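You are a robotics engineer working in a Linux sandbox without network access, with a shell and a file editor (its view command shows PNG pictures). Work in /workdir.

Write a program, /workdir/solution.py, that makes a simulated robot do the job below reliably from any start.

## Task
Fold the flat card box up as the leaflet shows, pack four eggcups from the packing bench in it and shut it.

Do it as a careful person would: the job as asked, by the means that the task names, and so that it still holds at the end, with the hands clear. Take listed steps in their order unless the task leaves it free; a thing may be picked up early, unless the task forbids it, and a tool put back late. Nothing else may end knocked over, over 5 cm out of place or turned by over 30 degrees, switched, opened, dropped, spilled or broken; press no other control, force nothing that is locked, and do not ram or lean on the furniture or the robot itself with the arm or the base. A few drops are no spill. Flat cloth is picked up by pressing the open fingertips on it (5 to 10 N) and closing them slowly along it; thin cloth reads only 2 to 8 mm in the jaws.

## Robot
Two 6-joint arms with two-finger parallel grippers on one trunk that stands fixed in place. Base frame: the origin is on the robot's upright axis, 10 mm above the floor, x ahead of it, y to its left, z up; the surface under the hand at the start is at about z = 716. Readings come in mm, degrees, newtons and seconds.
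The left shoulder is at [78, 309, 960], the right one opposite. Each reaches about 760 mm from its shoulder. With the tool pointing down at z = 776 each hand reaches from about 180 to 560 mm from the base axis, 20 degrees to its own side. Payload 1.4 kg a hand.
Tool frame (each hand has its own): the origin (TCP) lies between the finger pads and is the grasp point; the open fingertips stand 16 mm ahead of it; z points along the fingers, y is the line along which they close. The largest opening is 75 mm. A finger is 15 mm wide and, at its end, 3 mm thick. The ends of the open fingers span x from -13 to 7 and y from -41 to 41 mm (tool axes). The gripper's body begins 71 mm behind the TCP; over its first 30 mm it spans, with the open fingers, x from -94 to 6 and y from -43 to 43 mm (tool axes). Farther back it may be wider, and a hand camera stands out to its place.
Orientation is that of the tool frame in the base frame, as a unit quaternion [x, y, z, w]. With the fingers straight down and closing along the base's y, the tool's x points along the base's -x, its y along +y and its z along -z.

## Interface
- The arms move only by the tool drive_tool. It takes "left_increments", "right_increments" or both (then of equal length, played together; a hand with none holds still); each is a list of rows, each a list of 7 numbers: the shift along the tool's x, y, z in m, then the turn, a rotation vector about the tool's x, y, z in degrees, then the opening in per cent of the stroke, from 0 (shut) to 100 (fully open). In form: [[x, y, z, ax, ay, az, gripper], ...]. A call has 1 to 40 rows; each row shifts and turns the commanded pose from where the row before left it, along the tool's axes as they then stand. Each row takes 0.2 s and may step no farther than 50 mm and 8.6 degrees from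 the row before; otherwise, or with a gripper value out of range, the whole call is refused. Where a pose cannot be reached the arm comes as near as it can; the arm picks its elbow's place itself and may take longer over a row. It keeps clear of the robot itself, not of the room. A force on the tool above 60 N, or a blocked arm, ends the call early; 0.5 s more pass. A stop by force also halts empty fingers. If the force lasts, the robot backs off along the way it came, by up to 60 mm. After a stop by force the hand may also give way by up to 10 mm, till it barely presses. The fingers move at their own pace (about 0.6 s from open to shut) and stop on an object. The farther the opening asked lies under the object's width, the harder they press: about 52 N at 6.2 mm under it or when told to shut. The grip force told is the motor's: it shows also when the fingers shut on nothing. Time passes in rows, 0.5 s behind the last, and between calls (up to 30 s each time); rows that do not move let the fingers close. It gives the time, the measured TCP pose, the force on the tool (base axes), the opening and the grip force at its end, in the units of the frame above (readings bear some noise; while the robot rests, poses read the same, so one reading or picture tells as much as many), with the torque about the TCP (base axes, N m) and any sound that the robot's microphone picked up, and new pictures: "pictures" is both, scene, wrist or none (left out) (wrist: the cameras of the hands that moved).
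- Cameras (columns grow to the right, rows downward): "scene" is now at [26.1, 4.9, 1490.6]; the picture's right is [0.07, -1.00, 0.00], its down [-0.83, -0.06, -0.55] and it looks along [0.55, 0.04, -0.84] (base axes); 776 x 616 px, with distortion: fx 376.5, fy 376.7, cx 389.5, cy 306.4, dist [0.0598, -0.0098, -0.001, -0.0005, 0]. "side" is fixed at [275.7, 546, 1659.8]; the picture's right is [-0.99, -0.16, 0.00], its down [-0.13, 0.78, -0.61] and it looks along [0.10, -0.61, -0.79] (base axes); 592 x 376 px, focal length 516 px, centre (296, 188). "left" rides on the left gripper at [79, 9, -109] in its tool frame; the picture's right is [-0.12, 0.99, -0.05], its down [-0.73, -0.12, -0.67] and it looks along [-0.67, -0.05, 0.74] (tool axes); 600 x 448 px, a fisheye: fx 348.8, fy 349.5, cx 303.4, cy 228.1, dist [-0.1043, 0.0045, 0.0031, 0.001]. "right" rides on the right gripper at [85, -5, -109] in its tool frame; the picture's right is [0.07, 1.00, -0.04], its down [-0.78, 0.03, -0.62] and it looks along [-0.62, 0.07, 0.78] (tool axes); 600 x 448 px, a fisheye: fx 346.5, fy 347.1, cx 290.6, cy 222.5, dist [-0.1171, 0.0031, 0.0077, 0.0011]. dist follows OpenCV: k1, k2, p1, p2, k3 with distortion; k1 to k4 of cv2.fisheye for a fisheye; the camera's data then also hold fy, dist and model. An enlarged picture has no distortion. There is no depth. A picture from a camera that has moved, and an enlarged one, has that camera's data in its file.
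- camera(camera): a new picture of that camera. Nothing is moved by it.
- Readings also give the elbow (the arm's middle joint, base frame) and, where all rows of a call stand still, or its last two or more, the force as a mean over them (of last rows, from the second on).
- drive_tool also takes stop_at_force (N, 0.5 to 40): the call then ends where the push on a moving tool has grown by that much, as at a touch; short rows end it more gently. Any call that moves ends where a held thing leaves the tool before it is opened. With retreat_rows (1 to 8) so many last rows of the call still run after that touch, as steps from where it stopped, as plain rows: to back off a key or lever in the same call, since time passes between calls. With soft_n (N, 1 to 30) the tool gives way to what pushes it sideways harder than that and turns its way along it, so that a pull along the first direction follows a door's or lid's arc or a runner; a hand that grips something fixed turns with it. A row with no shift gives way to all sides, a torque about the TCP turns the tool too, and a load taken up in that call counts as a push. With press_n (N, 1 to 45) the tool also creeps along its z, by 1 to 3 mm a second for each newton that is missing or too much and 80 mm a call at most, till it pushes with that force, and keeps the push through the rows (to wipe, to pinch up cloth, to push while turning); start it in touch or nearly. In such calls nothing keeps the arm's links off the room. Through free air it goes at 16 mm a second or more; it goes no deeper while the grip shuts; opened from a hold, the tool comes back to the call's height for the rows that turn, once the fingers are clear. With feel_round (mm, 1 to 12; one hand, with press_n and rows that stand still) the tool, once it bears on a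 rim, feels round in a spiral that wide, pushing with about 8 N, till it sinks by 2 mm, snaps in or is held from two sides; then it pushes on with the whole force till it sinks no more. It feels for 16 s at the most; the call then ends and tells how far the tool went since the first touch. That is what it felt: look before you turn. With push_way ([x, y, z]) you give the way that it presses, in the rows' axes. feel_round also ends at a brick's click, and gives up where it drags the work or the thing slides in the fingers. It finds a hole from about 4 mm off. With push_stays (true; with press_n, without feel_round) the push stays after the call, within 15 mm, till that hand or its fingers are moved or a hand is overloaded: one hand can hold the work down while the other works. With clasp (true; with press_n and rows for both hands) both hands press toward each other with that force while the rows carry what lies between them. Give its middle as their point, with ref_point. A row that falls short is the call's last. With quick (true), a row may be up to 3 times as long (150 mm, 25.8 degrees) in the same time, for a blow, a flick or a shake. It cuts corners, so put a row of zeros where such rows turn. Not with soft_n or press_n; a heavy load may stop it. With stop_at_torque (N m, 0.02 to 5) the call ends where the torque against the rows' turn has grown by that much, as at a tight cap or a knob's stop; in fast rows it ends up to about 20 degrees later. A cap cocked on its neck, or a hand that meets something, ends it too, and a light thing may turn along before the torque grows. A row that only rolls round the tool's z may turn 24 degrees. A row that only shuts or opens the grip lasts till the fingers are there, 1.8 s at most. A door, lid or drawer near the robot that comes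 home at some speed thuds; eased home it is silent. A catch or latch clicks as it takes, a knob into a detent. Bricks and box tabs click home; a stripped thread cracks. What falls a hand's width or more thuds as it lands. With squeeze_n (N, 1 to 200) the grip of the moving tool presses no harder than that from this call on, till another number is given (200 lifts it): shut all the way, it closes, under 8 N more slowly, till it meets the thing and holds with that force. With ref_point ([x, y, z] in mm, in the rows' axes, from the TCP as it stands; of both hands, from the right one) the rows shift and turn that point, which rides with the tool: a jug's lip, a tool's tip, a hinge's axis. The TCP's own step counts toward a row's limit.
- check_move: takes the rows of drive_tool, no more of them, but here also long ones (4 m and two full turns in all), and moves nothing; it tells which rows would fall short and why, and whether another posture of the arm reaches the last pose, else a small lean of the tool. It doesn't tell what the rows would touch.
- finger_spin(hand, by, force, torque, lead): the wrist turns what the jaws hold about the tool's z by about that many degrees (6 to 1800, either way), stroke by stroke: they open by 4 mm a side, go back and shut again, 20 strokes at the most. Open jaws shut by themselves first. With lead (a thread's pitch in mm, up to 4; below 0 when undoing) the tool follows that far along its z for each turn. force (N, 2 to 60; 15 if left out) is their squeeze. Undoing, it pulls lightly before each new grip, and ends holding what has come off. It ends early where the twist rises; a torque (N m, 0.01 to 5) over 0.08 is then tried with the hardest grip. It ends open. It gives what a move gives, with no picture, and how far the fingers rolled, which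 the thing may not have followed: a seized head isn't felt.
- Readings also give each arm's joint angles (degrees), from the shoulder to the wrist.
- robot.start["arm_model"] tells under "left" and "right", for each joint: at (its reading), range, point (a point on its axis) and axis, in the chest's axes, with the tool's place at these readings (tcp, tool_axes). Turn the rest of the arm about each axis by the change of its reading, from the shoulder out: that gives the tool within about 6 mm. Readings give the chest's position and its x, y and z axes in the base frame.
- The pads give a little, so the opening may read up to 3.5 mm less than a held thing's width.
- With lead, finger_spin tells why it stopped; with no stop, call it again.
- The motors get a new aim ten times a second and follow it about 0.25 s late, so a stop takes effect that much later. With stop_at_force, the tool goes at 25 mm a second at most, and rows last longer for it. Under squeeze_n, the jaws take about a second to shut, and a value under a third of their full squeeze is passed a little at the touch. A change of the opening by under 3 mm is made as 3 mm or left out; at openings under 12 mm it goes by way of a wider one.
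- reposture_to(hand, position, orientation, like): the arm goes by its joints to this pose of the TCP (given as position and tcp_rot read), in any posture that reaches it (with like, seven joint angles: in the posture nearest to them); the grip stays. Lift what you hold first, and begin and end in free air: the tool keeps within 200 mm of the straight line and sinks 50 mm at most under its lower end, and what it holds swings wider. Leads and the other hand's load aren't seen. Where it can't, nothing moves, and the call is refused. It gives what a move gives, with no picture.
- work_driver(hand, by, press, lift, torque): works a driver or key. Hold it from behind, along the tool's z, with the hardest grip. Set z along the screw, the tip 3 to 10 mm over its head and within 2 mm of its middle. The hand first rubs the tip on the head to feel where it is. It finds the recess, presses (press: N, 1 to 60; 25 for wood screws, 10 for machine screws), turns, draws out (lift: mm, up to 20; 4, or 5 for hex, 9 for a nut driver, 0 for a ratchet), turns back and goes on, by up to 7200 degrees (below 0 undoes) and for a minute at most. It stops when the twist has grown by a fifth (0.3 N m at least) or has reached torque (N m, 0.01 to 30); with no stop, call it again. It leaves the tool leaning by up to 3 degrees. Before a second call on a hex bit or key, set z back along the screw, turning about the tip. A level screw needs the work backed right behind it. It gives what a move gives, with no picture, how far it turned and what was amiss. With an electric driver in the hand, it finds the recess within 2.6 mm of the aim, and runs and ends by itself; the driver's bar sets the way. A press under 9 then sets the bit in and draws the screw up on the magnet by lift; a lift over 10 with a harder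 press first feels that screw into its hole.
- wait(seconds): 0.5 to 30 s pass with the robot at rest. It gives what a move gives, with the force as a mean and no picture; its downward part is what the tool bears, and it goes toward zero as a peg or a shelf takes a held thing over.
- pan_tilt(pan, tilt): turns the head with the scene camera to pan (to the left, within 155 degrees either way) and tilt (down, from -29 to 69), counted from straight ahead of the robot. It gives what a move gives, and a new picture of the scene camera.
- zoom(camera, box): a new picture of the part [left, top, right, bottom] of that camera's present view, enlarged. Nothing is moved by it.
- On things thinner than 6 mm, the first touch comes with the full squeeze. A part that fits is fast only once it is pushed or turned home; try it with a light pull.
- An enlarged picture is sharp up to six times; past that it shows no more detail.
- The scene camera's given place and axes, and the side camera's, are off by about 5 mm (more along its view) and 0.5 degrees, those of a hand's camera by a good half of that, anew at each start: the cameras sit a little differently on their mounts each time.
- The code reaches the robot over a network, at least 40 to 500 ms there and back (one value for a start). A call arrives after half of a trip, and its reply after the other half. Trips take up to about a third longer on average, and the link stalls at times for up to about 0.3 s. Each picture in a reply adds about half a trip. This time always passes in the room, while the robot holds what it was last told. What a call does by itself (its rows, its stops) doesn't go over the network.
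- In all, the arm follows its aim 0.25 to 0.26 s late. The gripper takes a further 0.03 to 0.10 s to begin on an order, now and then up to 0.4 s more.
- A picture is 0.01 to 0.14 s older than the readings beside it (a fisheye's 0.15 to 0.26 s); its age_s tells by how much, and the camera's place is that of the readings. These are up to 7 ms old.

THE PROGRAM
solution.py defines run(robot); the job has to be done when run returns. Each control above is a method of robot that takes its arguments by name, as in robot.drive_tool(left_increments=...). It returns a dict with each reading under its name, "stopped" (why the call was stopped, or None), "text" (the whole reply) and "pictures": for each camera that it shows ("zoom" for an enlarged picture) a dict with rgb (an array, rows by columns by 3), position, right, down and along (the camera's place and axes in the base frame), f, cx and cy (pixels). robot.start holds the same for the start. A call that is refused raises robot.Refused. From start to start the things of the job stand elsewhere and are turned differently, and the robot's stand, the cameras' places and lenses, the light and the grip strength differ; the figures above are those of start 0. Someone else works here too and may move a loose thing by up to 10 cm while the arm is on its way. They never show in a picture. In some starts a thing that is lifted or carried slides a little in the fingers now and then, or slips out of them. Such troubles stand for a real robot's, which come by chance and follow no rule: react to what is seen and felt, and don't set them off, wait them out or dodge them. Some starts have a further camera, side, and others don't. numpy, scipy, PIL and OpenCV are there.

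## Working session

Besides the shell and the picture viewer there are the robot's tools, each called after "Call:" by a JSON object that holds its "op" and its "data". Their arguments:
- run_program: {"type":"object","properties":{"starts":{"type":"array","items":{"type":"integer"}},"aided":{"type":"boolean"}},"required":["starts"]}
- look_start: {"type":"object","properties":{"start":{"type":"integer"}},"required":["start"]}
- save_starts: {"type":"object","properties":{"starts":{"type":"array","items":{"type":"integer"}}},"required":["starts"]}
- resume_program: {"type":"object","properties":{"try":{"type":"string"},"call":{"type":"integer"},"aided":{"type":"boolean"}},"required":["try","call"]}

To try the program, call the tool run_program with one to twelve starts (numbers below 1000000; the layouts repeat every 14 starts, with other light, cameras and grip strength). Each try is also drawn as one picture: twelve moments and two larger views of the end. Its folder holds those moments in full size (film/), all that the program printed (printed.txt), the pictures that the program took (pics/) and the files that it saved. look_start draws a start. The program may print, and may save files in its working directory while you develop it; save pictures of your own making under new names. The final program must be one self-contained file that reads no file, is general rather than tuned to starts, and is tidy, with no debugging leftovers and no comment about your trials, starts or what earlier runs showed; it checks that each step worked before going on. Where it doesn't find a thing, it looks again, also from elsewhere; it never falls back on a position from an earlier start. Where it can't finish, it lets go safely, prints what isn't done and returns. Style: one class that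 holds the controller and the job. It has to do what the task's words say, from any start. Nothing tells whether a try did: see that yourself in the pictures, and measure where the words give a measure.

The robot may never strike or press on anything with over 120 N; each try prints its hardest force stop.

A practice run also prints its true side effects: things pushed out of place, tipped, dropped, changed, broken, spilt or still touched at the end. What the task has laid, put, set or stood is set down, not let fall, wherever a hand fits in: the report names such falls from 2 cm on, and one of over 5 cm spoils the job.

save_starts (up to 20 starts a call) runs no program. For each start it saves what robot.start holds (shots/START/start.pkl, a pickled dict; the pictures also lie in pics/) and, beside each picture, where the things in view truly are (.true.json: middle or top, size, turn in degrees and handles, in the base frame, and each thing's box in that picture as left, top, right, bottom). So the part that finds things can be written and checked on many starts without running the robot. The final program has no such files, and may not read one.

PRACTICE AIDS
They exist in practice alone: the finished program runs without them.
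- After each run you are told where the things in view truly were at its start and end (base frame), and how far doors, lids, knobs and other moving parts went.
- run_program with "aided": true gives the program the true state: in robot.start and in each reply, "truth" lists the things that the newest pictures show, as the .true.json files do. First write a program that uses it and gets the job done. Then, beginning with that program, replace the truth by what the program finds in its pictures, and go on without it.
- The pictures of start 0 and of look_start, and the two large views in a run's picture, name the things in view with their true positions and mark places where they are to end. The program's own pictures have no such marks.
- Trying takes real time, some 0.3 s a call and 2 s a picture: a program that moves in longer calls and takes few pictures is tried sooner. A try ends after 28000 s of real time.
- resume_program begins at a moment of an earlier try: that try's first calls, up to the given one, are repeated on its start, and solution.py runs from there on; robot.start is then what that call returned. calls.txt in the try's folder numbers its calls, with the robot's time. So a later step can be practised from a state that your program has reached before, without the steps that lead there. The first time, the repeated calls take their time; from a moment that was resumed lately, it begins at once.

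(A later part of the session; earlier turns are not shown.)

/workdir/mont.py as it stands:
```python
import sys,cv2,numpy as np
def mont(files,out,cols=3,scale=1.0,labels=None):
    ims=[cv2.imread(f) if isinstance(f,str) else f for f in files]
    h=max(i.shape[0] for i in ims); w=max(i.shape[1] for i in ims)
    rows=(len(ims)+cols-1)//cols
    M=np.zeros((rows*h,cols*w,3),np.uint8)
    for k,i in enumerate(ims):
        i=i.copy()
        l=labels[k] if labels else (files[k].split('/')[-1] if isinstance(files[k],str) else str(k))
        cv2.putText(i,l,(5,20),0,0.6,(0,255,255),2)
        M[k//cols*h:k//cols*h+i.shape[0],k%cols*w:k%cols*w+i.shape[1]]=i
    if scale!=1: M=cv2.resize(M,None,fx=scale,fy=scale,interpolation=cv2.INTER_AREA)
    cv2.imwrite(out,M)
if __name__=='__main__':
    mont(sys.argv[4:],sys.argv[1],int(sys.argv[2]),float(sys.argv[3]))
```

Call:
{"op": "run_program", "data": {"starts": [330,331,332,333,334,335,336,337,338,339,340,341], "aided": false}}

```text
start 330: the program ran to its end; ended at 1778 s after 651 calls; force stops 0; side effects: none; picture: runs/130_start330/film.png
truly, at the start (base frame, mm): flat card box middle [409.0, -245.0, 728.0], turned 153.0 degrees; eggcup middle [378.0, 153.0, 743.0], turned 60.0 degrees; flat card box inside top [409.0, -247.0, 729.0], turned 153.0 degrees; eggcup middle [514.0, 126.0, 743.0], turned -157.0 degrees; eggcup middle [514.0, 28.0, 743.0], turned 123.0 degrees; eggcup middle [370.0, -7.0, 743.0], turned -33.0 degrees; flat card box right side middle [314.0, -197.0, 728.0], turned to -0.0 degrees (shut 90.0, open 0.0); flat card box right back ear middle [264.0, -297.0, 728.0], turned to 0.0 degrees (shut 90.0, open 0.0); flat card box back wall middle [359.0, -346.0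, 728.0], turned to -0.0 degrees (shut 90.0, open 0.0); flat card box right front ear middle [364.0, -97.0, 728.0], turned to -0.0 degrees (shut 90.0, open 0.0); flat card box front wall middle [460.0, -145.0, 728.0], turned to -0.0 degrees (shut 90.0, open 0.0); flat card box wall top middle [473.0, -119.0, 728.0], turned to -0.0 degrees (shut 90.0, open 0.0); flat card box left side middle [505.0, -293.0, 728.0], turned to -0.0 degrees (shut 90.0, open 0.0); flat card box right lid wing middle [223.0, -400.0, 728.0], turned to 0.0 degrees (shut 90.0, open 0.0); flat card box inner wall middle [486.0, -94.0, 728.0], turned to -0.0 degrees (shut 90.0, open 0.0); flat card box left back ear middle [455.0, -393.0, 728.0], turned to 0.0 degrees (shut 90.0, open 0.0)
truly, at the end (base frame, mm): flat card box middle [391.0, -8.0, 728.0], turned -180.0 degrees; eggcup middle [361.0, -45.0, 746.0], turned 165.0 degrees; flat card box inside top [391.0, -10.0, 729.0], turned -180.0 degrees; eggcup middle [433.0, -46.0, 746.0], turned -141.0 degrees; eggcup middle [430.0, 23.0, 746.0], turned 120.0 degrees; eggcup middle [358.0, 24.0, 746.0], turned 35.0 degrees; folded green t-shirt middle [347.0, 727.0, 756.0]; paperweight middle [395.0, 716.0, 772.0], turned 2.0 degrees; folded green t-shirt middle [354.0, 722.0, 736.0]
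truly, parts that move: flat card box right side turns from 90 (shut) to 0 (open) degrees: -0 at the start, -0 to 158.8 on the way, 89.9 at the end; flat card box right back ear turns from 90 (shut) to 0 (open) degrees: 0 at the start, -71.7 to 146.7 on the way, 89.5 at the end; flat card box back wall turns from 90 (shut) to 0 (open) degrees: -0 at the start, -1.4 to 90.5 on the way, 87.9 at the end; flat card box right front ear turns from 90 (shut) to 0 (open) degrees: -0 at the start, -71.7 to 148.1 on the way, 89.6 at the end; flat card box front wall turns from 90 (shut) to 0 (open) degrees: -0 at the start, -0.2 to 90.6 on the way, 89.5 at the end; flat card box wall top turns from 90 (shut) to 0 (open) degrees: -0 at the start, -0 to 83.6 on the way, 80.9 at the end; flat card box left side turns from 90 (shut) to 0 (open) degrees: -0 at the start, -0 to 146.7 on the way, 88.7 at the end; flat card box right lid wing turns from 90 (shut) to 0 (open) degrees: 0 at the start, 0 to 172 on the way, 96.2 at the end
The box is packed and shut.

start 331: the program ran to its end; ended at 1815 s after 711 calls; force stops 0; side effects: none; picture: runs/130_start331/film.png
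truly, at the start (base frame, mm): flat card box middle [366.0, -256.0, 732.0], turned -177.0 degrees; eggcup middle [470.0, 59.0, 748.0], turned 102.0 degrees; flat card box inside top [366.0, -257.0, 734.0], turned -177.0 degrees; eggcup middle [374.0, 110.0, 748.0], turned 97.0 degrees; eggcup middle [466.0, 178.0, 748.0], turned 179.0 degrees; eggcup middle [345.0, 48.0, 748.0], turned -1.0 degrees; flat card box front wall middle [361.0, -144.0, 732.0], turned to -0.0 degrees (shut 90.0, open 0.0); flat card box wall top middle [359.0, -115.0, 732.0], turned to -0.0 degrees (shut 90.0, open 0.0); flat card box inner wall middle [358.0, -86.0, 732.0], turned to -0.0 degrees (shut 90.0, open 0.0); flat card box right front ear middle [254.0, -149.0, 732.0], turned to -0.0 degrees (shut 90.0, open 0.0); flat card box left front ear middle [468.0, -138.0, 732.0], turned to -0.0 degrees (shut 90.0, open 0.0); flat card box right side middle [259.0, -261.0, 732.0], turned to -0.0 degrees (shut 90.0, open 0.0); flat card box left side middle [473.0, -250.0, 732.0], turned to -0.0 degrees (shut 90.0, open 0.0); flat card box back wall middle [372.0, -368.0, 732.0], turned to -0.0 degrees (shut 90.0, open 0.0); flat card box right back ear middle [265.0, -373.0, 732.0], turned to 0.0 degrees (shut 90.0, open 0.0); flat card box left back ear middle [479.0, -362.0, 732.0], turned to 0.0 degrees (shut 90.0, open 0.0)
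truly, at the end (base frame, mm): flat card box middle [396.0, 1.0, 732.0], turned 179.0 degrees; eggcup middle [435.0, 31.0, 751.0], turned 133.0 degrees; flat card box inside top [396.0, -1.0, 734.0], turned 179.0 degrees; eggcup middle [435.0, -39.0, 751.0], turned -163.0 degrees; eggcup middle [362.0, -39.0, 751.0], turned 128.0 degrees; eggcup middle [361.0, 31.0, 751.0], turned 45.0 degrees; paperweight middle [348.0, 741.0, 777.0], turned -1.0 degrees; folded green t-shirt middle [301.0, 755.0, 760.0]; folded green t-shirt middle [307.0, 750.0, 740.0]
truly, parts that move: flat card box front wall turns from 90 (shut) to 0 (open) degrees: -0 at the start, -0.1 to 90.6 on the way, 89.5 at the end; flat card box wall top turns from 90 (shut) to 0 (open) degrees: -0 at the start, -0.6 to 87.5 on the way, 86 at the end; flat card box inner wall turns from 90 (shut) to 0 (open) degrees: -0 at the start, -0 to 124.7 on the way, 93.2 at the end; flat card box right front ear turns from 90 (shut) to 0 (open) degrees: -0 at the start, -72.2 to 146.7 on the way, 89.6 at the end; flat card box left front ear turns from 90 (shut) to 0 (open) degrees: -0 at the start, -28.4 to 145.5 on the way, 89.6 at the end; flat card box right side turns from 90 (shut) to 0 (open) degrees: -0 at the start, -0 to 158.9 on the way, 89.7 at the end; flat card box left side turns from 90 (shut) to 0 (open) degrees: -0 at the start, -0 to 146.9 on the way, 89.1 at the end; flat card box back wall turns from 90 (shut) to 0 (open) degrees: -0 at the start, -1.4 to 90.5 on the way, 87.7 at the end
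The box is packed and shut.

start 332: the program ran to its end; ended at 1627 s after 620 calls; force stops 0; side effects: none; picture: runs/130_start332/film.png
truly, at the start (base frame, mm): flat card box middle [518.0, -193.0, 729.0], turned 147.0 degrees; eggcup middle [341.0, 7.0, 745.0], turned -51.0 degrees; flat card box inside top [517.0, -194.0, 730.0], turned 147.0 degrees; eggcup middle [386.0, 183.0, 745.0], turned 73.0 degrees; eggcup middle [398.0, 111.0, 745.0], turned -124.0 degrees; eggcup middle [501.0, 56.0, 745.0], turned 161.0 degrees; flat card box right back ear middle [368.0, -230.0, 729.0], turned to 0.0 degrees (shut 90.0, open 0.0); flat card box right side middle [428.0, -135.0, 729.0], turned to -0.0 degrees (shut 90.0, open 0.0); flat card box back wall middle [458.0, -288.0, 729.0], turned to -0.0 degrees (shut 90.0, open 0.0); flat card box right lid wing middle [317.0, -329.0, 729.0], turned to 0.0 degrees (shut 90.0, open 0.0); flat card box lid middle [400.0, -378.0, 729.0], turned to 0.0 degrees (shut 90.0, open 0.0); flat card box right front ear middle [488.0, -40.0, 729.0], turned to -0.0 degrees (shut 90.0, open 0.0); flat card box left back ear middle [548.0, -345.0, 729.0], turned to 0.0 degrees (shut 90.0, open 0.0); flat card box left lid wing middle [480.0, -433.0, 729.0], turned to 0.0 degrees (shut 90.0, open 0.0); flat card box lid flap middle [345.0, -464.0, 729.0], turned to 0.0 degrees (shut 90.0, open 0.0); flat card box front wall middle [578.0, -98.0, 729.0], turned to -0.0 degrees (shut 90.0, open 0.0)
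truly, at the end (base frame, mm): flat card box middle [398.0, -5.0, 729.0], turned 178.0 degrees; flat card box inside top [398.0, -6.0, 730.0], turned 178.0 degrees; eggcup middle [366.0, -34.0, 748.0], turned -93.0 degrees; eggcup middle [439.0, 28.0, 748.0], turned 89.0 degrees; eggcup middle [367.0, 32.0, 748.0], turned -6.0 degrees; folded green t-shirt middle [274.0, 749.0, 757.0]; paperweight middle [323.0, 753.0, 774.0], turned 21.0 degrees; folded green t-shirt middle [282.0, 746.0, 737.0]
truly, parts that move: flat card box right back ear turns from 90 (shut) to 0 (open) degrees: 0 at the start, -69.1 to 147.8 on the way, 91.9 at the end; flat card box right side turns from 90 (shut) to 0 (open) degrees: -0 at the start, -0 to 158 on the way, 89.6 at the end; flat card box back wall turns from 90 (shut) to 0 (open) degrees: -0 at the start, -0.8 to 90.5 on the way, 90.2 at the end; flat card box right lid wing turns from 90 (shut) to 0 (open) degrees: 0 at the start, 0 to 172 on the way, 94.7 at the end; flat card box lid turns from 90 (shut) to 0 (open) degrees: 0 at the start, -2.7 to 94 on the way, 94 at the end; flat card box right front ear turns from 90 (shut) to 0 (open) degrees: -0 at the start, -69.2 to 140.4 on the way, 89.6 at the end; flat card box left back ear turns from 90 (shut) to 0 (open) degrees: 0 at the start, -25.8 to 143.1 on the way, 92.2 at the end; flat card box left lid wing turns from 90 (shut) to 0 (open) degrees: 0 at the start, 0 to 172 on the way, 95.1 at the end
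The box is packed and shut.

start 333: the program ran to its end; ended at 1683 s after 628 calls; force stops 0; side effects: none; picture: runs/130_start333/film.png
truly, at the start (base frame, mm): flat card box middle [537.0, -54.0, 730.0], turned 161.0 degrees; eggcup middle [539.0, 188.0, 746.0], turned 175.0 degrees; flat card box inside top [536.0, -56.0, 731.0], turned 161.0 degrees; eggcup middle [382.0, 289.0, 746.0], turned 95.0 degrees; eggcup middle [337.0, 107.0, 746.0], turned 27.0 degrees; eggcup middle [458.0, 208.0, 746.0], turned 155.0 degrees; flat card box right back ear middle [400.0, -126.0, 730.0], turned to 0.0 degrees (shut 90.0, open 0.0); flat card box right side middle [435.0, -20.0, 730.0], turned to -0.0 degrees (shut 90.0, open 0.0); flat card box right lid wing middle [374.0, -234.0, 730.0], turned to 0.0 degrees (shut 90.0, open 0.0); flat card box back wall middle [501.0, -161.0, 730.0], turned to -0.0 degrees (shut 90.0, open 0.0); flat card box right front ear middle [472.0, 87.0, 730.0], turned to -0.0 degrees (shut 90.0, open 0.0); flat card box lid middle [466.0, -262.0, 730.0], turned to 0.0 degrees (shut 90.0, open 0.0); flat card box lid flap middle [433.0, -359.0, 730.0], turned to 0.0 degrees (shut 90.0, open 0.0); flat card box front wall middle [573.0, 52.0, 730.0], turned to -0.0 degrees (shut 90.0, open 0.0); flat card box inner wall middle [591.0, 106.0, 730.0], turned to -0.0 degrees (shut 90.0, open 0.0); flat card box left back ear middle [602.0, -194.0, 730.0], turned to 0.0 degrees (shut 90.0, open 0.0)
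truly, at the end (base frame, mm): flat card box middle [407.0, 0.0, 730.0], turned 177.0 degrees; flat card box inside top [407.0, -2.0, 731.0], turned 177.0 degrees; eggcup middle [448.0, 30.0, 749.0], turned -174.0 degrees; eggcup middle [371.0, -34.0, 749.0], turned 96.0 degrees; eggcup middle [374.0, 35.0, 749.0], turned 57.0 degrees; folded green t-shirt middle [386.0, 804.0, 758.0]; folded green t-shirt middle [395.0, 803.0, 738.0]; paperweight middle [431.0, 823.0, 774.0], turned 39.0 degrees
truly, parts that move: flat card box right back ear turns from 90 (shut) to 0 (open) degrees: 0 at the start, -51.7 to 146 on the way, 89.6 at the end; flat card box right side turns from 90 (shut) to 0 (open) degrees: -0 at the start, -0 to 153 on the way, 89.7 at the end; flat card box right lid wing turns from 90 (shut) to 0 (open) degrees: 0 at the start, 0 to 172 on the way, 95.3 at the end; flat card box back wall turns from 90 (shut) to 0 (open) degrees: -0 at the start, -0.7 to 90.5 on the way, 87.7 at the end; flat card box right front ear turns from 90 (shut) to 0 (open) degrees: -0 at the start, -51.7 to 149.8 on the way, 89.6 at the end; flat card box lid turns from 90 (shut) to 0 (open) degrees: 0 at the start, -2.4 to 94.7 on the way, 94.6 at the end; flat card box lid flap turns from 90 (shut) to 0 (open) degrees: 0 at the start, 0 to 107.9 on the way, 85.1 at the end; flat card box front wall turns from 90 (shut) to 0 (open) degrees: -0 at the start, -0.1 to 90.6 on the way, 89.5 at the end
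The box is packed and shut.

start 334: the program ran to its end; ended at 1555 s after 608 calls; force stops 0; side effects: none; picture: runs/130_start334/film.png
truly, at the start (base frame, mm): flat card box middle [460.0, -295.0, 736.0], turned 179.0 degrees; eggcup middle [596.0, 43.0, 752.0], turned -97.0 degrees; flat card box inside top [460.0, -297.0, 738.0], turned 179.0 degrees; eggcup middle [533.0, -37.0, 752.0], turned 137.0 degrees; eggcup middle [334.0, -1.0, 752.0], turned 20.0 degrees; eggcup middle [378.0, 80.0, 752.0], turned 26.0 degrees; flat card box right front ear middle [354.0, -182.0, 736.0], turned to -0.0 degrees (shut 90.0, open 0.0); flat card box right side middle [353.0, -294.0, 736.0], turned to -0.0 degrees (shut 90.0, open 0.0); flat card box front wall middle [461.0, -183.0, 736.0], turned to -0.0 degrees (shut 90.0, open 0.0); flat card box wall top middle [462.0, -154.0, 736.0], turned to -0.0 degrees (shut 90.0, open 0.0); flat card box inner wall middle [462.0, -126.0, 736.0], turned to -0.0 degrees (shut 90.0, open 0.0); flat card box right back ear middle [352.0, -406.0, 736.0], turned to 0.0 degrees (shut 90.0, open 0.0); flat card box back wall middle [459.0, -408.0, 736.0], turned to -0.0 degrees (shut 90.0, open 0.0); flat card box left front ear middle [568.0, -184.0, 736.0], turned to -0.0 degrees (shut 90.0, open 0.0); flat card box left side middle [568.0, -296.0, 736.0], turned to -0.0 degrees (shut 90.0, open 0.0); flat card box right lid wing middle [361.0, -517.0, 736.0], turned to 0.0 degrees (shut 90.0, open 0.0)
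truly, at the end (base frame, mm): flat card box middle [389.0, -8.0, 736.0], turned 179.0 degrees; eggcup middle [426.0, 22.0, 755.0], turned -66.0 degrees; flat card box inside top [389.0, -10.0, 738.0], turned 179.0 degrees; eggcup middle [425.0, -47.0, 755.0], turned 167.0 degrees; eggcup middle [353.0, -48.0, 755.0], turned 57.0 degrees; eggcup middle [352.0, 22.0, 755.0], turned 81.0 degrees; paperweight middle [364.0, 765.0, 781.0], turned -41.0 degrees; folded green t-shirt middle [337.0, 805.0, 764.0]; folded green t-shirt middle [339.0, 797.0, 744.0]
truly, parts that move: flat card box right front ear turns from 90 (shut) to 0 (open) degrees: -0 at the start, -68.6 to 147.8 on the way, 89.6 at the end; flat card box right side turns from 90 (shut) to 0 (open) degrees: -0 at the start, -0 to 157.9 on the way, 89.6 at the end; flat card box front wall turns from 90 (shut) to 0 (open) degrees: -0 at the start, -0.1 to 90.6 on the way, 89.4 at the end; flat card box wall top turns from 90 (shut) to 0 (open) degrees: -0 at the start, -0 to 89.7 on the way, 87.8 at the end; flat card box inner wall turns from 90 (shut) to 0 (open) degrees: -0 at the start, -0 to 126.5 on the way, 91.4 at the end; flat card box right back ear turns from 90 (shut) to 0 (open) degrees: 0 at the start, -68.6 to 147.2 on the way, 89.5 at the end; flat card box back wall turns from 90 (shut) to 0 (open) degrees: -0 at the start, -1.1 to 90.5 on the way, 89 at the end; flat card box left front ear turns from 90 (shut) to 0 (open) degrees: -0 at the start, -55.2 to 146.9 on the way, 89.6 at the end
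The box is packed and shut.

start 335: the program ran to its end; ended at 1792 s after 692 calls; force stops 1, the hardest at 60 N; side effects: none; picture: runs/130_start335/film.png
truly, at the start (base frame, mm): flat card box middle [487.0, -184.0, 732.0], turned -170.0 degrees; eggcup middle [511.0, 118.0, 747.0], turned 149.0 degrees; flat card box inside top [487.0, -186.0, 733.0], turned -170.0 degrees; eggcup middle [407.0, 168.0, 747.0], turned 98.0 degrees; eggcup middle [422.0, 57.0, 747.0], turned 38.0 degrees; eggcup middle [669.0, 99.0, 747.0], turned -159.0 degrees; flat card box right front ear middle [362.0, -92.0, 732.0], turned to -0.0 degrees (shut 90.0, open 0.0); flat card box right side middle [381.0, -203.0, 732.0], turned to 0.0 degrees (shut 90.0, open 0.0); flat card box inner wall middle [457.0, -17.0, 732.0], turned to -0.0 degrees (shut 90.0, open 0.0); flat card box wall top middle [462.0, -45.0, 732.0], turned to -0.0 degrees (shut 90.0, open 0.0); flat card box front wall middle [467.0, -73.0, 732.0], turned to -0.0 degrees (shut 90.0, open 0.0); flat card box right back ear middle [401.0, -313.0, 732.0], turned to 0.0 degrees (shut 90.0, open 0.0); flat card box back wall middle [507.0, -294.0, 732.0], turned to -0.0 degrees (shut 90.0, open 0.0); flat card box left front ear middle [572.0, -54.0, 732.0], turned to -0.0 degrees (shut 90.0, open 0.0); flat card box left side middle [592.0, -165.0, 732.0], turned to -0.0 degrees (shut 90.0, open 0.0); flat card box right lid wing middle [431.0, -420.0, 732.0], turned to 0.0 degrees (shut 90.0, open 0.0)
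truly, at the end (base frame, mm): flat card box middle [434.0, -19.0, 732.0], turned 180.0 degrees; eggcup middle [402.0, -51.0, 750.0], turned -153.0 degrees; flat card box inside top [434.0, -21.0, 733.0], turned 180.0 degrees; eggcup middle [472.0, 13.0, 750.0], turned 165.0 degrees; eggcup middle [472.0, -59.0, 750.0], turned 65.0 degrees; eggcup middle [401.0, 12.0, 750.0], turned 114.0 degrees; paperweight middle [418.0, 745.0, 776.0], turned -36.0 degrees; folded green t-shirt middle [389.0, 785.0, 760.0]; folded green t-shirt middle [391.0, 776.0, 740.0]
truly, parts that move: flat card box right front ear turns from 90 (shut) to 0 (open) degrees: -0 at the start, -27.9 to 144.6 on the way, 89.6 at the end; flat card box right side turns from 90 (shut) to 0 (open) degrees: 0 at the start, 0 to 146.8 on the way, 89.6 at the end; flat card box inner wall turns from 90 (shut) to 0 (open) degrees: -0 at the start, -0 to 127.9 on the way, 91.6 at the end; flat card box wall top turns from 90 (shut) to 0 (open) degrees: -0 at the start, -0 to 89.2 on the way, 87.6 at the end; flat card box front wall turns from 90 (shut) to 0 (open) degrees: -0 at the start, -0.1 to 90.5 on the way, 89.4 at the end; flat card box right back ear turns from 90 (shut) to 0 (open) degrees: 0 at the start, -27.9 to 145.4 on the way, 89.5 at the end; flat card box back wall turns from 90 (shut) to 0 (open) degrees: -0 at the start, -1.5 to 90.5 on the way, 88.4 at the end; flat card box left front ear turns from 90 (shut) to 0 (open) degrees: -0 at the start, -69.8 to 147.3 on the way, 89.6 at the end
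While folding the near side: a move was cut short: stopped in row 26 (right hand): the force on the tool passed its limit at 60 N (the readings are from after the stop); the commanded pose is now the measured one
The box is packed and shut.

start 336: the program ran to its end; ended at 1565 s after 629 calls; force stops 0; side effects: none; picture: runs/130_start336/film.png
truly, at the start (base frame, mm): flat card box middle [380.0, -240.0, 717.0], turned 163.0 degrees; eggcup middle [298.0, 67.0, 732.0], turned -6.0 degrees; flat card box inside top [379.0, -241.0, 718.0], turned 163.0 degrees; eggcup middle [331.0, 156.0, 732.0], turned 34.0 degrees; eggcup middle [510.0, 174.0, 732.0], turned -155.0 degrees; eggcup middle [404.0, 65.0, 732.0], turned 135.0 degrees; flat card box right front ear middle [310.0, -101.0, 717.0], turned to -0.0 degrees (shut 90.0, open 0.0); flat card box right side middle [277.0, -208.0, 717.0], turned to -0.0 degrees (shut 90.0, open 0.0); flat card box front wall middle [412.0, -132.0, 717.0], turned to -0.0 degrees (shut 90.0, open 0.0); flat card box wall top middle [421.0, -105.0, 717.0], turned to -0.0 degrees (shut 90.0, open 0.0); flat card box inner wall middle [429.0, -77.0, 717.0], turned to -0.0 degrees (shut 90.0, open 0.0); flat card box right back ear middle [245.0, -315.0, 717.0], turned to 0.0 degrees (shut 90.0, open 0.0); flat card box left front ear middle [515.0, -163.0, 717.0], turned to -0.0 degrees (shut 90.0, open 0.0); flat card box back wall middle [347.0, -347.0, 717.0], turned to -0.0 degrees (shut 90.0, open 0.0); flat card box left side middle [482.0, -271.0, 717.0], turned to -0.0 degrees (shut 90.0, open 0.0); flat card box left back ear middle [449.0, -378.0, 717.0], turned to 0.0 degrees (shut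 90.0, open 0.0)
truly, at the end (base frame, mm): flat card box middle [386.0, -9.0, 717.0], turned -180.0 degrees; eggcup middle [352.0, 20.0, 735.0], turned -139.0 degrees; flat card box inside top [386.0, -11.0, 718.0], turned -180.0 degrees; eggcup middle [425.0, 21.0, 735.0], turned 168.0 degrees; eggcup middle [423.0, -47.0, 735.0], turned 63.0 degrees; eggcup middle [351.0, -47.0, 735.0], turned 39.0 degrees; paperweight middle [386.0, 797.0, 761.0], turned -19.0 degrees; folded green t-shirt middle [346.0, 827.0, 745.0]; folded green t-shirt middle [351.0, 820.0, 725.0]; saucer middle [561.0, 712.0, 728.0], turned 27.0 degrees
truly, parts that move: flat card box right front ear turns from 90 (shut) to 0 (open) degrees: -0 at the start, -68.6 to 145.8 on the way, 89.6 at the end; flat card box right side turns from 90 (shut) to 0 (open) degrees: -0 at the start, -0 to 157.9 on the way, 90.7 at the end; flat card box front wall turns from 90 (shut) to 0 (open) degrees: -0 at the start, -0.1 to 90.6 on the way, 89.5 at the end; flat card box wall top turns from 90 (shut) to 0 (open) degrees: -0 at the start, -0 to 83.1 on the way, 81.6 at the end; flat card box inner wall turns from 90 (shut) to 0 (open) degrees: -0 at the start, -0 to 127.5 on the way, 97.5 at the end; flat card box right back ear turns from 90 (shut) to 0 (open) degrees: 0 at the start, -68.5 to 146.6 on the way, 89.5 at the end; flat card box left front ear turns from 90 (shut) to 0 (open) degrees: -0 at the start, -40.9 to 147.2 on the way, 89.6 at the end; flat card box back wall turns from 90 (shut) to 0 (open) degrees: -0 at the start, -0.3 to 90.5 on the way, 87.7 at the end
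The box is packed and shut.

start 337: the program ran to its end; ended at 1762 s after 657 calls; force stops 0; side effects: none; picture: runs/130_start337/film.png
truly, at the start (base frame, mm): flat card box middle [502.0, -292.0, 727.0], turned 178.0 degrees; eggcup middle [479.0, 212.0, 742.0], turned 57.0 degrees; flat card box inside top [502.0, -293.0, 729.0], turned 178.0 degrees; eggcup middle [606.0, 88.0, 742.0], turned -120.0 degrees; eggcup middle [367.0, 42.0, 742.0], turned 15.0 degrees; eggcup middle [595.0, -27.0, 742.0], turned 171.0 degrees; flat card box right front ear middle [399.0, -175.0, 727.0], turned to -0.0 degrees (shut 90.0, open 0.0); flat card box right side middle [395.0, -288.0, 727.0], turned to -0.0 degrees (shut 90.0, open 0.0); flat card box inner wall middle [508.0, -122.0, 727.0], turned to -0.0 degrees (shut 90.0, open 0.0); flat card box wall top middle [507.0, -151.0, 727.0], turned to -0.0 degrees (shut 90.0, open 0.0); flat card box front wall middle [506.0, -179.0, 727.0], turned to -0.0 degrees (shut 90.0, open 0.0); flat card box right back ear middle [391.0, -399.0, 727.0], turned to 0.0 degrees (shut 90.0, open 0.0); flat card box left front ear middle [613.0, -183.0, 727.0], turned to -0.0 degrees (shut 90.0, open 0.0); flat card box back wall middle [498.0, -404.0, 727.0], turned to -0.0 degrees (shut 90.0, open 0.0); flat card box left side middle [609.0, -296.0, 727.0], turned to -0.0 degrees (shut 90.0, open 0.0)
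truly, at the end (base frame, mm): flat card box middle [410.0, -13.0, 727.0], turned -180.0 degrees; eggcup middle [446.0, -51.0, 745.0], turned -158.0 degrees; flat card box inside top [410.0, -15.0, 729.0], turned -180.0 degrees; eggcup middle [377.0, 17.0, 745.0], turned 74.0 degrees; eggcup middle [378.0, -52.0, 745.0], turned 62.0 degrees; eggcup middle [447.0, 16.0, 745.0], turned -105.0 degrees; folded green t-shirt middle [283.0, 816.0, 755.0]; paperweight middle [333.0, 810.0, 772.0], turned 12.0 degrees; folded green t-shirt middle [291.0, 812.0, 735.0]
truly, parts that move: flat card box right front ear turns from 90 (shut) to 0 (open) degrees: -0 at the start, -68.8 to 148.4 on the way, 89.6 at the end; flat card box right side turns from 90 (shut) to 0 (open) degrees: -0 at the start, -0 to 157.9 on the way, 89.7 at the end; flat card box inner wall turns from 90 (shut) to 0 (open) degrees: -0 at the start, -0 to 127.6 on the way, 91.3 at the end; flat card box wall top turns from 90 (shut) to 0 (open) degrees: -0 at the start, -0 to 89.4 on the way, 87.9 at the end; flat card box front wall turns from 90 (shut) to 0 (open) degrees: -0 at the start, -0.1 to 90.6 on the way, 89.4 at the end; flat card box right back ear turns from 90 (shut) to 0 (open) degrees: 0 at the start, -68.7 to 146.4 on the way, 89.5 at the end; flat card box left front ear turns from 90 (shut) to 0 (open) degrees: -0 at the start, -27.9 to 151.9 on the way, 89.6 at the end; flat card box back wall turns from 90 (shut) to 0 (open) degrees: -0 at the start, -1.2 to 90.5 on the way, 87.7 at the end
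The box is packed and shut.

start 338: the program ran to its end; ended at 1764 s after 606 calls; force stops 0; side effects: none; picture: runs/130_start338/film.png
truly, at the start (base frame, mm): flat card box middle [516.0, -275.0, 723.0], turned -163.0 degrees; eggcup middle [452.0, 43.0, 738.0], turned 128.0 degrees; flat card box inside top [516.0, -276.0, 724.0], turned -163.0 degrees; eggcup middle [344.0, 107.0, 738.0], turned 99.0 degrees; eggcup middle [565.0, 139.0, 738.0], turned -137.0 degrees; eggcup middle [380.0, -12.0, 738.0], turned -2.0 degrees; flat card box right front ear middle [380.0, -199.0, 723.0], turned to -0.0 degrees (shut 90.0, open 0.0); flat card box right side middle [413.0, -307.0, 723.0], turned to -0.0 degrees (shut 90.0, open 0.0); flat card box wall top middle [474.0, -140.0, 723.0], turned to -0.0 degrees (shut 90.0, open 0.0); flat card box front wall middle [482.0, -168.0, 723.0], turned to -0.0 degrees (shut 90.0, open 0.0); flat card box inner wall middle [465.0, -113.0, 723.0], turned to -0.0 degrees (shut 90.0, open 0.0); flat card box right back ear middle [447.0, -413.0, 723.0], turned to 0.0 degrees (shut 90.0, open 0.0); flat card box left front ear middle [584.0, -135.0, 723.0], turned to -0.0 degrees (shut 90.0, open 0.0); flat card box left side middle [618.0, -243.0, 723.0], turned to -0.0 degrees (shut 90.0, open 0.0); flat card box back wall middle [549.0, -382.0, 723.0], turned to -0.0 degrees (shut 90.0, open 0.0); flat card box left back ear middle [651.0, -350.0, 723.0], turned to 0.0 degrees (shut 90.0, open 0.0)
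truly, at the end (base frame, mm): flat card box middle [391.0, -10.0, 723.0], turned 178.0 degrees; eggcup middle [429.0, 20.0, 741.0], turned -121.0 degrees; flat card box inside top [391.0, -11.0, 724.0], turned 178.0 degrees; eggcup middle [356.0, -47.0, 741.0], turned 158.0 degrees; eggcup middle [426.0, -50.0, 741.0], turned 29.0 degrees; eggcup middle [358.0, 22.0, 741.0], turned 129.0 degrees; paperweight middle [301.0, 673.0, 767.0], turned -51.0 degrees; folded green t-shirt middle [284.0, 720.0, 751.0]; folded green t-shirt middle [284.0, 711.0, 731.0]
truly, parts that move: flat card box right front ear turns from 90 (shut) to 0 (open) degrees: -0 at the start, -69.9 to 146.3 on the way, 89.6 at the end; flat card box right side turns from 90 (shut) to 0 (open) degrees: -0 at the start, -0 to 158.2 on the way, 89.7 at the end; flat card box wall top turns from 90 (shut) to 0 (open) degrees: -0 at the start, -0.3 to 81.5 on the way, 80 at the end; flat card box front wall turns from 90 (shut) to 0 (open) degrees: -0 at the start, -0.1 to 90.6 on the way, 89.5 at the end; flat card box inner wall turns from 90 (shut) to 0 (open) degrees: -0 at the start, -0 to 125.7 on the way, 99.1 at the end; flat card box right back ear turns from 90 (shut) to 0 (open) degrees: 0 at the start, -69.8 to 145.5 on the way, 89.7 at the end; flat card box left front ear turns from 90 (shut) to 0 (open) degrees: -0 at the start, -32 to 145.3 on the way, 89.6 at the end; flat card box left side turns from 90 (shut) to 0 (open) degrees: -0 at the start, -0 to 147.8 on the way, 88.9 at the end
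The box is packed and shut.

start 339: the program ran to its end; ended at 1536 s after 600 calls; force stops 0; side effects: none; picture: runs/130_start339/film.png
truly, at the start (base frame, mm): flat card box middle [494.0, -183.0, 720.0], turned -155.0 degrees; eggcup middle [443.0, 238.0, 736.0], turned 50.0 degrees; flat card box inside top [494.0, -184.0, 722.0], turned -155.0 degrees; eggcup middle [379.0, 94.0, 736.0], turned 10.0 degrees; eggcup middle [639.0, 196.0, 736.0], turned -111.0 degrees; eggcup middle [530.0, 103.0, 736.0], turned -171.0 degrees; flat card box right front ear middle [349.0, -126.0, 720.0], turned to -0.0 degrees (shut 90.0, open 0.0); flat card box right side middle [397.0, -228.0, 720.0], turned to -0.0 degrees (shut 90.0, open 0.0); flat card box front wall middle [446.0, -81.0, 720.0], turned to -0.0 degrees (shut 90.0, open 0.0); flat card box wall top middle [434.0, -55.0, 720.0], turned to -0.0 degrees (shut 90.0, open 0.0); flat card box inner wall middle [422.0, -29.0, 720.0], turned to -0.0 degrees (shut 90.0, open 0.0); flat card box right back ear middle [444.0, -329.0, 720.0], turned to 0.0 degrees (shut 90.0, open 0.0); flat card box left front ear middle [543.0, -36.0, 720.0], turned to -0.0 degrees (shut 90.0, open 0.0); flat card box back wall middle [541.0, -284.0, 720.0], turned to -0.0 degrees (shut 90.0, open 0.0); flat card box left side middle [591.0, -137.0, 720.0], turned to -0.0 degrees (shut 90.0, open 0.0); flat card box right lid wing middle [500.0, -425.0, 720.0], turned to 0.0 degrees (shut 90.0, open 0.0)
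truly, at the end (base frame, mm): flat card box middle [403.0, -8.0, 720.0], turned 179.0 degrees; eggcup middle [443.0, 24.0, 739.0], turned -156.0 degrees; flat card box inside top [403.0, -10.0, 722.0], turned 179.0 degrees; eggcup middle [442.0, -46.0, 739.0], turned 39.0 degrees; eggcup middle [368.0, 23.0, 739.0], turned -96.0 degrees; paperweight middle [292.0, 732.0, 764.0], turned -45.0 degrees; folded green t-shirt middle [268.0, 775.0, 748.0]; folded green t-shirt middle [269.0, 766.0, 728.0]
truly, parts that move: flat card box right front ear turns from 90 (shut) to 0 (open) degrees: -0 at the start, -39.4 to 147.5 on the way, 89.6 at the end; flat card box right side turns from 90 (shut) to 0 (open) degrees: -0 at the start, -0 to 149.7 on the way, 89.7 at the end; flat card box front wall turns from 90 (shut) to 0 (open) degrees: -0 at the start, -0.1 to 90.6 on the way, 89.5 at the end; flat card box wall top turns from 90 (shut) to 0 (open) degrees: -0 at the start, -0 to 81.9 on the way, 80.6 at the end; flat card box inner wall turns from 90 (shut) to 0 (open) degrees: -0 at the start, -0 to 125.5 on the way, 98.5 at the end; flat card box right back ear turns from 90 (shut) to 0 (open) degrees: 0 at the start, -39.4 to 147 on the way, 89.5 at the end; flat card box left front ear turns from 90 (shut) to 0 (open) degrees: -0 at the start, -58.1 to 146 on the way, 89.6 at the end; flat card box back wall turns from 90 (shut) to 0 (open) degrees: -0 at the start, -0.9 to 90.5 on the way, 87.7 at the end
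The box is packed and shut.

start 340: the program ran to its end; ended at 1666 s after 657 calls; force stops 0; side effects: none; picture: runs/130_start340/film.png
truly, at the start (base frame, mm): flat card box middle [351.0, -161.0, 718.0], turned 171.0 degrees; eggcup middle [532.0, 34.0, 735.0], turned -174.0 degrees; flat card box inside top [351.0, -163.0, 720.0], turned 171.0 degrees; eggcup middle [316.0, 134.0, 735.0], turned 69.0 degrees; eggcup middle [448.0, 103.0, 735.0], turned 138.0 degrees; eggcup middle [262.0, 31.0, 735.0], turned -32.0 degrees; flat card box back wall middle [334.0, -272.0, 718.0], turned to -0.0 degrees (shut 90.0, open 0.0); flat card box left side middle [457.0, -178.0, 718.0], turned to -0.0 degrees (shut 90.0, open 0.0); flat card box right side middle [245.0, -144.0, 718.0], turned to -0.0 degrees (shut 90.0, open 0.0); flat card box front wall middle [369.0, -50.0, 718.0], turned to -0.0 degrees (shut 90.0, open 0.0); flat card box left back ear middle [440.0, -288.0, 718.0], turned to 0.0 degrees (shut 90.0, open 0.0); flat card box right back ear middle [228.0, -255.0, 718.0], turned to 0.0 degrees (shut 90.0, open 0.0); flat card box wall top middle [373.0, -22.0, 718.0], turned to -0.0 degrees (shut 90.0, open 0.0); flat card box inner wall middle [377.0, 7.0, 718.0], turned to -0.0 degrees (shut 90.0, open 0.0); flat card box left front ear middle [474.0, -66.0, 718.0], turned to -0.0 degrees (shut 90.0, open 0.0); flat card box right front ear middle [263.0, -33.0, 718.0], turned to -0.0 degrees (shut 90.0, open 0.0)
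truly, at the end (base frame, mm): flat card box middle [398.0, -16.0, 718.0], turned 179.0 degrees; eggcup middle [434.0, 15.0, 738.0], turned -144.0 degrees; flat card box inside top [398.0, -17.0, 720.0], turned 179.0 degrees; eggcup middle [361.0, -53.0, 738.0], turned 105.0 degrees; eggcup middle [363.0, 15.0, 738.0], turned 4.0 degrees; paperweight middle [307.0, 731.0, 763.0], turned -19.0 degrees; folded green t-shirt middle [267.0, 758.0, 746.0]; folded green t-shirt middle [271.0, 751.0, 726.0]; saucer middle [519.0, 743.0, 729.0], turned -32.0 degrees
truly, parts that move: flat card box back wall turns from 90 (shut) to 0 (open) degrees: -0 at the start, -1.2 to 90.5 on the way, 88.2 at the end; flat card box left side turns from 90 (shut) to 0 (open) degrees: -0 at the start, -0 to 146.8 on the way, 89.3 at the end; flat card box right side turns from 90 (shut) to 0 (open) degrees: -0 at the start, -0 to 158 on the way, 89.6 at the end; flat card box front wall turns from 90 (shut) to 0 (open) degrees: -0 at the start, -0.1 to 90.6 on the way, 89.5 at the end; flat card box left back ear turns from 90 (shut) to 0 (open) degrees: 0 at the start, -27.9 to 144.5 on the way, 89.5 at the end; flat card box right back ear turns from 90 (shut) to 0 (open) degrees: 0 at the start, -69.2 to 146.1 on the way, 89.5 at the end; flat card box wall top turns from 90 (shut) to 0 (open) degrees: -0 at the start, -0 to 82.6 on the way, 81.9 at the end; flat card box inner wall turns from 90 (shut) to 0 (open) degrees: -0 at the start, -0 to 127.3 on the way, 97.2 at the end
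The box is packed and shut.

start 341: the program ran to its end; ended at 1743 s after 668 calls; force stops 0; side effects: none; picture: runs/130_start341/film.png
truly, at the start (base frame, mm): flat card box middle [358.0, -174.0, 717.0], turned -148.0 degrees; eggcup middle [311.0, 59.0, 733.0], turned -15.0 degrees; flat card box inside top [359.0, -175.0, 718.0], turned -148.0 degrees; eggcup middle [422.0, 51.0, 733.0], turned 126.0 degrees; eggcup middle [281.0, 148.0, 733.0], turned 67.0 degrees; eggcup middle [370.0, 160.0, 733.0], turned -125.0 degrees; flat card box right side middle [267.0, -230.0, 717.0], turned to 0.0 degrees (shut 90.0, open 0.0); flat card box front wall middle [299.0, -78.0, 717.0], turned to -0.0 degrees (shut 90.0, open 0.0); flat card box left side middle [449.0, -117.0, 717.0], turned to -0.0 degrees (shut 90.0, open 0.0); flat card box back wall middle [417.0, -269.0, 717.0], turned to -0.0 degrees (shut 90.0, open 0.0); flat card box wall top middle [284.0, -54.0, 717.0], turned to -0.0 degrees (shut 90.0, open 0.0); flat card box right front ear middle [208.0, -134.0, 717.0], turned to -0.0 degrees (shut 90.0, open 0.0); flat card box left front ear middle [390.0, -22.0, 717.0], turned to -0.0 degrees (shut 90.0, open 0.0); flat card box right back ear middle [326.0, -325.0, 717.0], turned to 0.0 degrees (shut 90.0, open 0.0); flat card box left back ear middle [508.0, -212.0, 717.0], turned to 0.0 degrees (shut 90.0, open 0.0); flat card box inner wall middle [269.0, -29.0, 717.0], turned to -0.0 degrees (shut 90.0, open 0.0)
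truly, at the end (base frame, mm): flat card box middle [385.0, -1.0, 717.0], turned 179.0 degrees; eggcup middle [426.0, -38.0, 736.0], turned 161.0 degrees; flat card box inside top [385.0, -3.0, 718.0], turned 179.0 degrees; eggcup middle [424.0, 30.0, 736.0], turned -95.0 degrees; eggcup middle [352.0, -39.0, 736.0], turned 19.0 degrees; eggcup middle [352.0, 30.0, 736.0], turned 141.0 degrees; paperweight middle [193.0, 787.0, 761.0], turned 21.0 degrees; folded green t-shirt middle [143.0, 785.0, 745.0]; folded green t-shirt middle [151.0, 783.0, 725.0]; saucer middle [428.0, 740.0, 728.0], turned 53.0 degrees
truly, parts that move: flat card box right side turns from 90 (shut) to 0 (open) degrees: 0 at the start, 0 to 158 on the way, 89.6 at the end; flat card box front wall turns from 90 (shut) to 0 (open) degrees: -0 at the start, -0.1 to 90.6 on the way, 89.5 at the end; flat card box left side turns from 90 (shut) to 0 (open) degrees: -0 at the start, -0 to 147.7 on the way, 88.8 at the end; flat card box back wall turns from 90 (shut) to 0 (open) degrees: -0 at the start, -1.8 to 90.5 on the way, 88.1 at the end; flat card box wall top turns from 90 (shut) to 0 (open) degrees: -0 at the start, -0 to 81.4 on the way, 80 at the end; flat card box right front ear turns from 90 (shut) to 0 (open) degrees: -0 at the start, -68.7 to 148 on the way, 89.6 at the end; flat card box left front ear turns from 90 (shut) to 0 (open) degrees: -0 at the start, -31.5 to 144.6 on the way, 89.6 at the end; flat card box right back ear turns from 90 (shut) to 0 (open) degrees: 0 at the start, -68.6 to 148.4 on the way, 89.5 at the end
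The box is packed and shut.
```

```bash
cd /workdir && cmp solution.py tmp/final_130.py && echo same && cat ends.sh && ./ends.sh 130; for d in runs/130_start*; do echo "== $d: $(tr '\n' '|' < $d/printed.txt | cut -c1-260)  reposture: $(grep -c reposture $d/calls.txt)"; done; ls runs/130_start335/film; head -5 runs/130_start335/calls.txt
```

```text
same
#!/bin/bash
# ends.sh NNN : the last picture of each start of a run, in tmp/a.png
cd /workdir; rm -f tmp/end_*; for d in runs/$1_*; do cp $(ls $d/pics/*.png $d/pics/*.jpg 2>/dev/null | sort | tail -1) tmp/end_${d##*start}.png; done; ./py mont.py tmp/a.png 4 ${2:-0.4} tmp/end_*
== runs/130_start330: The box is packed and shut.|  reposture: 3
== runs/130_start331: The box is packed and shut.|  reposture: 4
== runs/130_start332: The box is packed and shut.|  reposture: 2
== runs/130_start333: The box is packed and shut.|  reposture: 4
== runs/130_start334: The box is packed and shut.|  reposture: 2
== runs/130_start335: While folding the near side: a move was cut short: stopped in row 26 (right hand): the force on the tool passed its limit at 60 N (the readings are from after the stop); the commanded pose is now the measured one|The box is packed and shut.|  reposture: 3
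== runs/130_start336: The box is packed and shut.|  reposture: 4
== runs/130_start337: The box is packed and shut.|  reposture: 2
== runs/130_start338: The box is packed and shut.|  reposture: 4
== runs/130_start339: The box is packed and shut.|  reposture: 2
== runs/130_start340: The box is packed and shut.|  reposture: 3
== runs/130_start341: The box is packed and shut.|  reposture: 4
00_0s.png
01_52s.png
02_125s.png
03_204s.png
04_329s.png
05_644s.png
06_780s.png
07_992s.png
08_1225s.png
09_1400s.png
10_1687s.png
11_1792s.png
1 0.8 s reposture_to
2 1.7 s reposture_to
3 6.9 s drive_tool
4 12.4 s drive_tool
5 13.6 s pan_tilt
```

View /workdir/tmp/a.png

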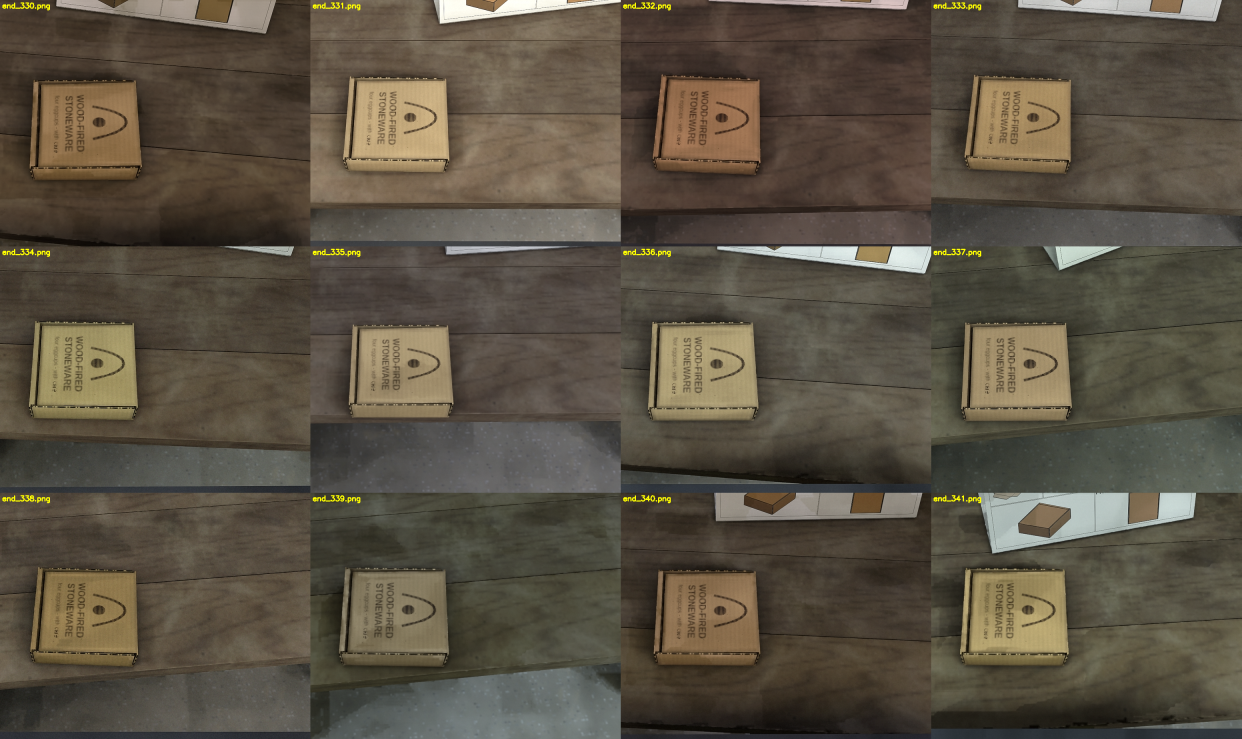

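```bash
cd /workdir && rm -f tmp/pre_*; for d in runs/130_start*; do f=$(ls $d/pics/*.png $d/pics/*.jpg 2>/dev/null | sort | tail -2 | head -1); cp $f tmp/pre_${d##*start}.png; echo "$d $(basename $f) | reposture at: $(grep reposture $d/calls.txt | awk '{printf "%s(%ss) ",$1,$2}')"; done; ./py mont.py tmp/b.png 4 0.4 tmp/pre_*; grep -n "reposture_to" -B14 -A8 solution.py | sed -n 1,90p
```

```text
runs/130_start330 682_zoom.png | reposture at: 1(0.9s) 2(1.8s) 610(1663.5s) 
runs/130_start331 748_zoom.png | reposture at: 1(0.8s) 2(1.7s) 524(1342.7s) 525(1343.5s) 
runs/130_start332 651_zoom.png | reposture at: 1(0.8s) 2(1.8s) 
runs/130_start333 663_zoom.png | reposture at: 1(0.9s) 2(1.9s) 440(1189.1s) 441(1190.0s) 
runs/130_start334 641_zoom.png | reposture at: 1(0.8s) 2(1.6s) 
runs/130_start335 728_zoom.png | reposture at: 1(0.8s) 2(1.7s) 111(255.6s) 
runs/130_start336 660_zoom.png | reposture at: 1(0.8s) 2(1.6s) 442(1100.7s) 443(1101.5s) 
runs/130_start337 693_zoom.png | reposture at: 1(0.9s) 2(1.8s) 
runs/130_start338 638_zoom.png | reposture at: 1(1.0s) 2(2.1s) 417(1221.8s) 418(1223.0s) 
runs/130_start339 633_zoom.png | reposture at: 1(0.8s) 2(1.7s) 
runs/130_start340 693_zoom.png | reposture at: 1(0.8s) 2(1.7s) 77(165.2s) 
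runs/130_start341 700_zoom.png | reposture at: 1(0.8s) 2(1.7s) 573(1511.9s) 613(1599.1s) 
360-                      **{hand + "_increments": [row[hand] for _, row in rows[first:first + 40]] for hand in tracks})
361-            trouble = self.reply["stopped"] or next((key for key in self.reply if "out of reach" in key), None)
362-            if trouble:
363-                for hand in sorted(tracks, key=lambda hand: -self.force[hand][2]):
364-                    self.settle(hand)
365-                if "held thing" not in trouble:
366-                    raise RuntimeError(f"a move was cut short: {trouble}")
367-                done = rows[min(first + int(re.search(r"\d+", trouble)[0]), len(rows)) - 1][0]
368-                return self.play({hand: track[done + 1:] or track[-1:] for hand, track in tracks.items()}, **options)
369-
370-    def settle(self, hand):
371-        """Tells a hand to be where it is, so that it bears no load and its aim is known."""
372-        self.aim[hand], self.goal[hand], self.force[hand] = self.read_pose(hand), self.joints(hand), FREE
373-        with suppress(self.robot.Refused):
374:            self.call("reposture_to", hand=hand, position=self.reply[hand + "_position"],
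375-                      orientation=self.reply[hand + "_tcp_rot"], like=self.reply[hand + "_joint angles"])
376-
377-    def rows(self, step):
378-        """The robot's rows that take the hands on to a step."""
379-        moves = {}
380-        for hand, (q, grip, force) in step.items():
381-            self.lead[hand] = np.clip(self.lead[hand] + 12 * (q - self.goal[hand]), -1, 1)
382-            self.goal[hand], self.grip[hand], self.force[hand] = q, grip, force
```

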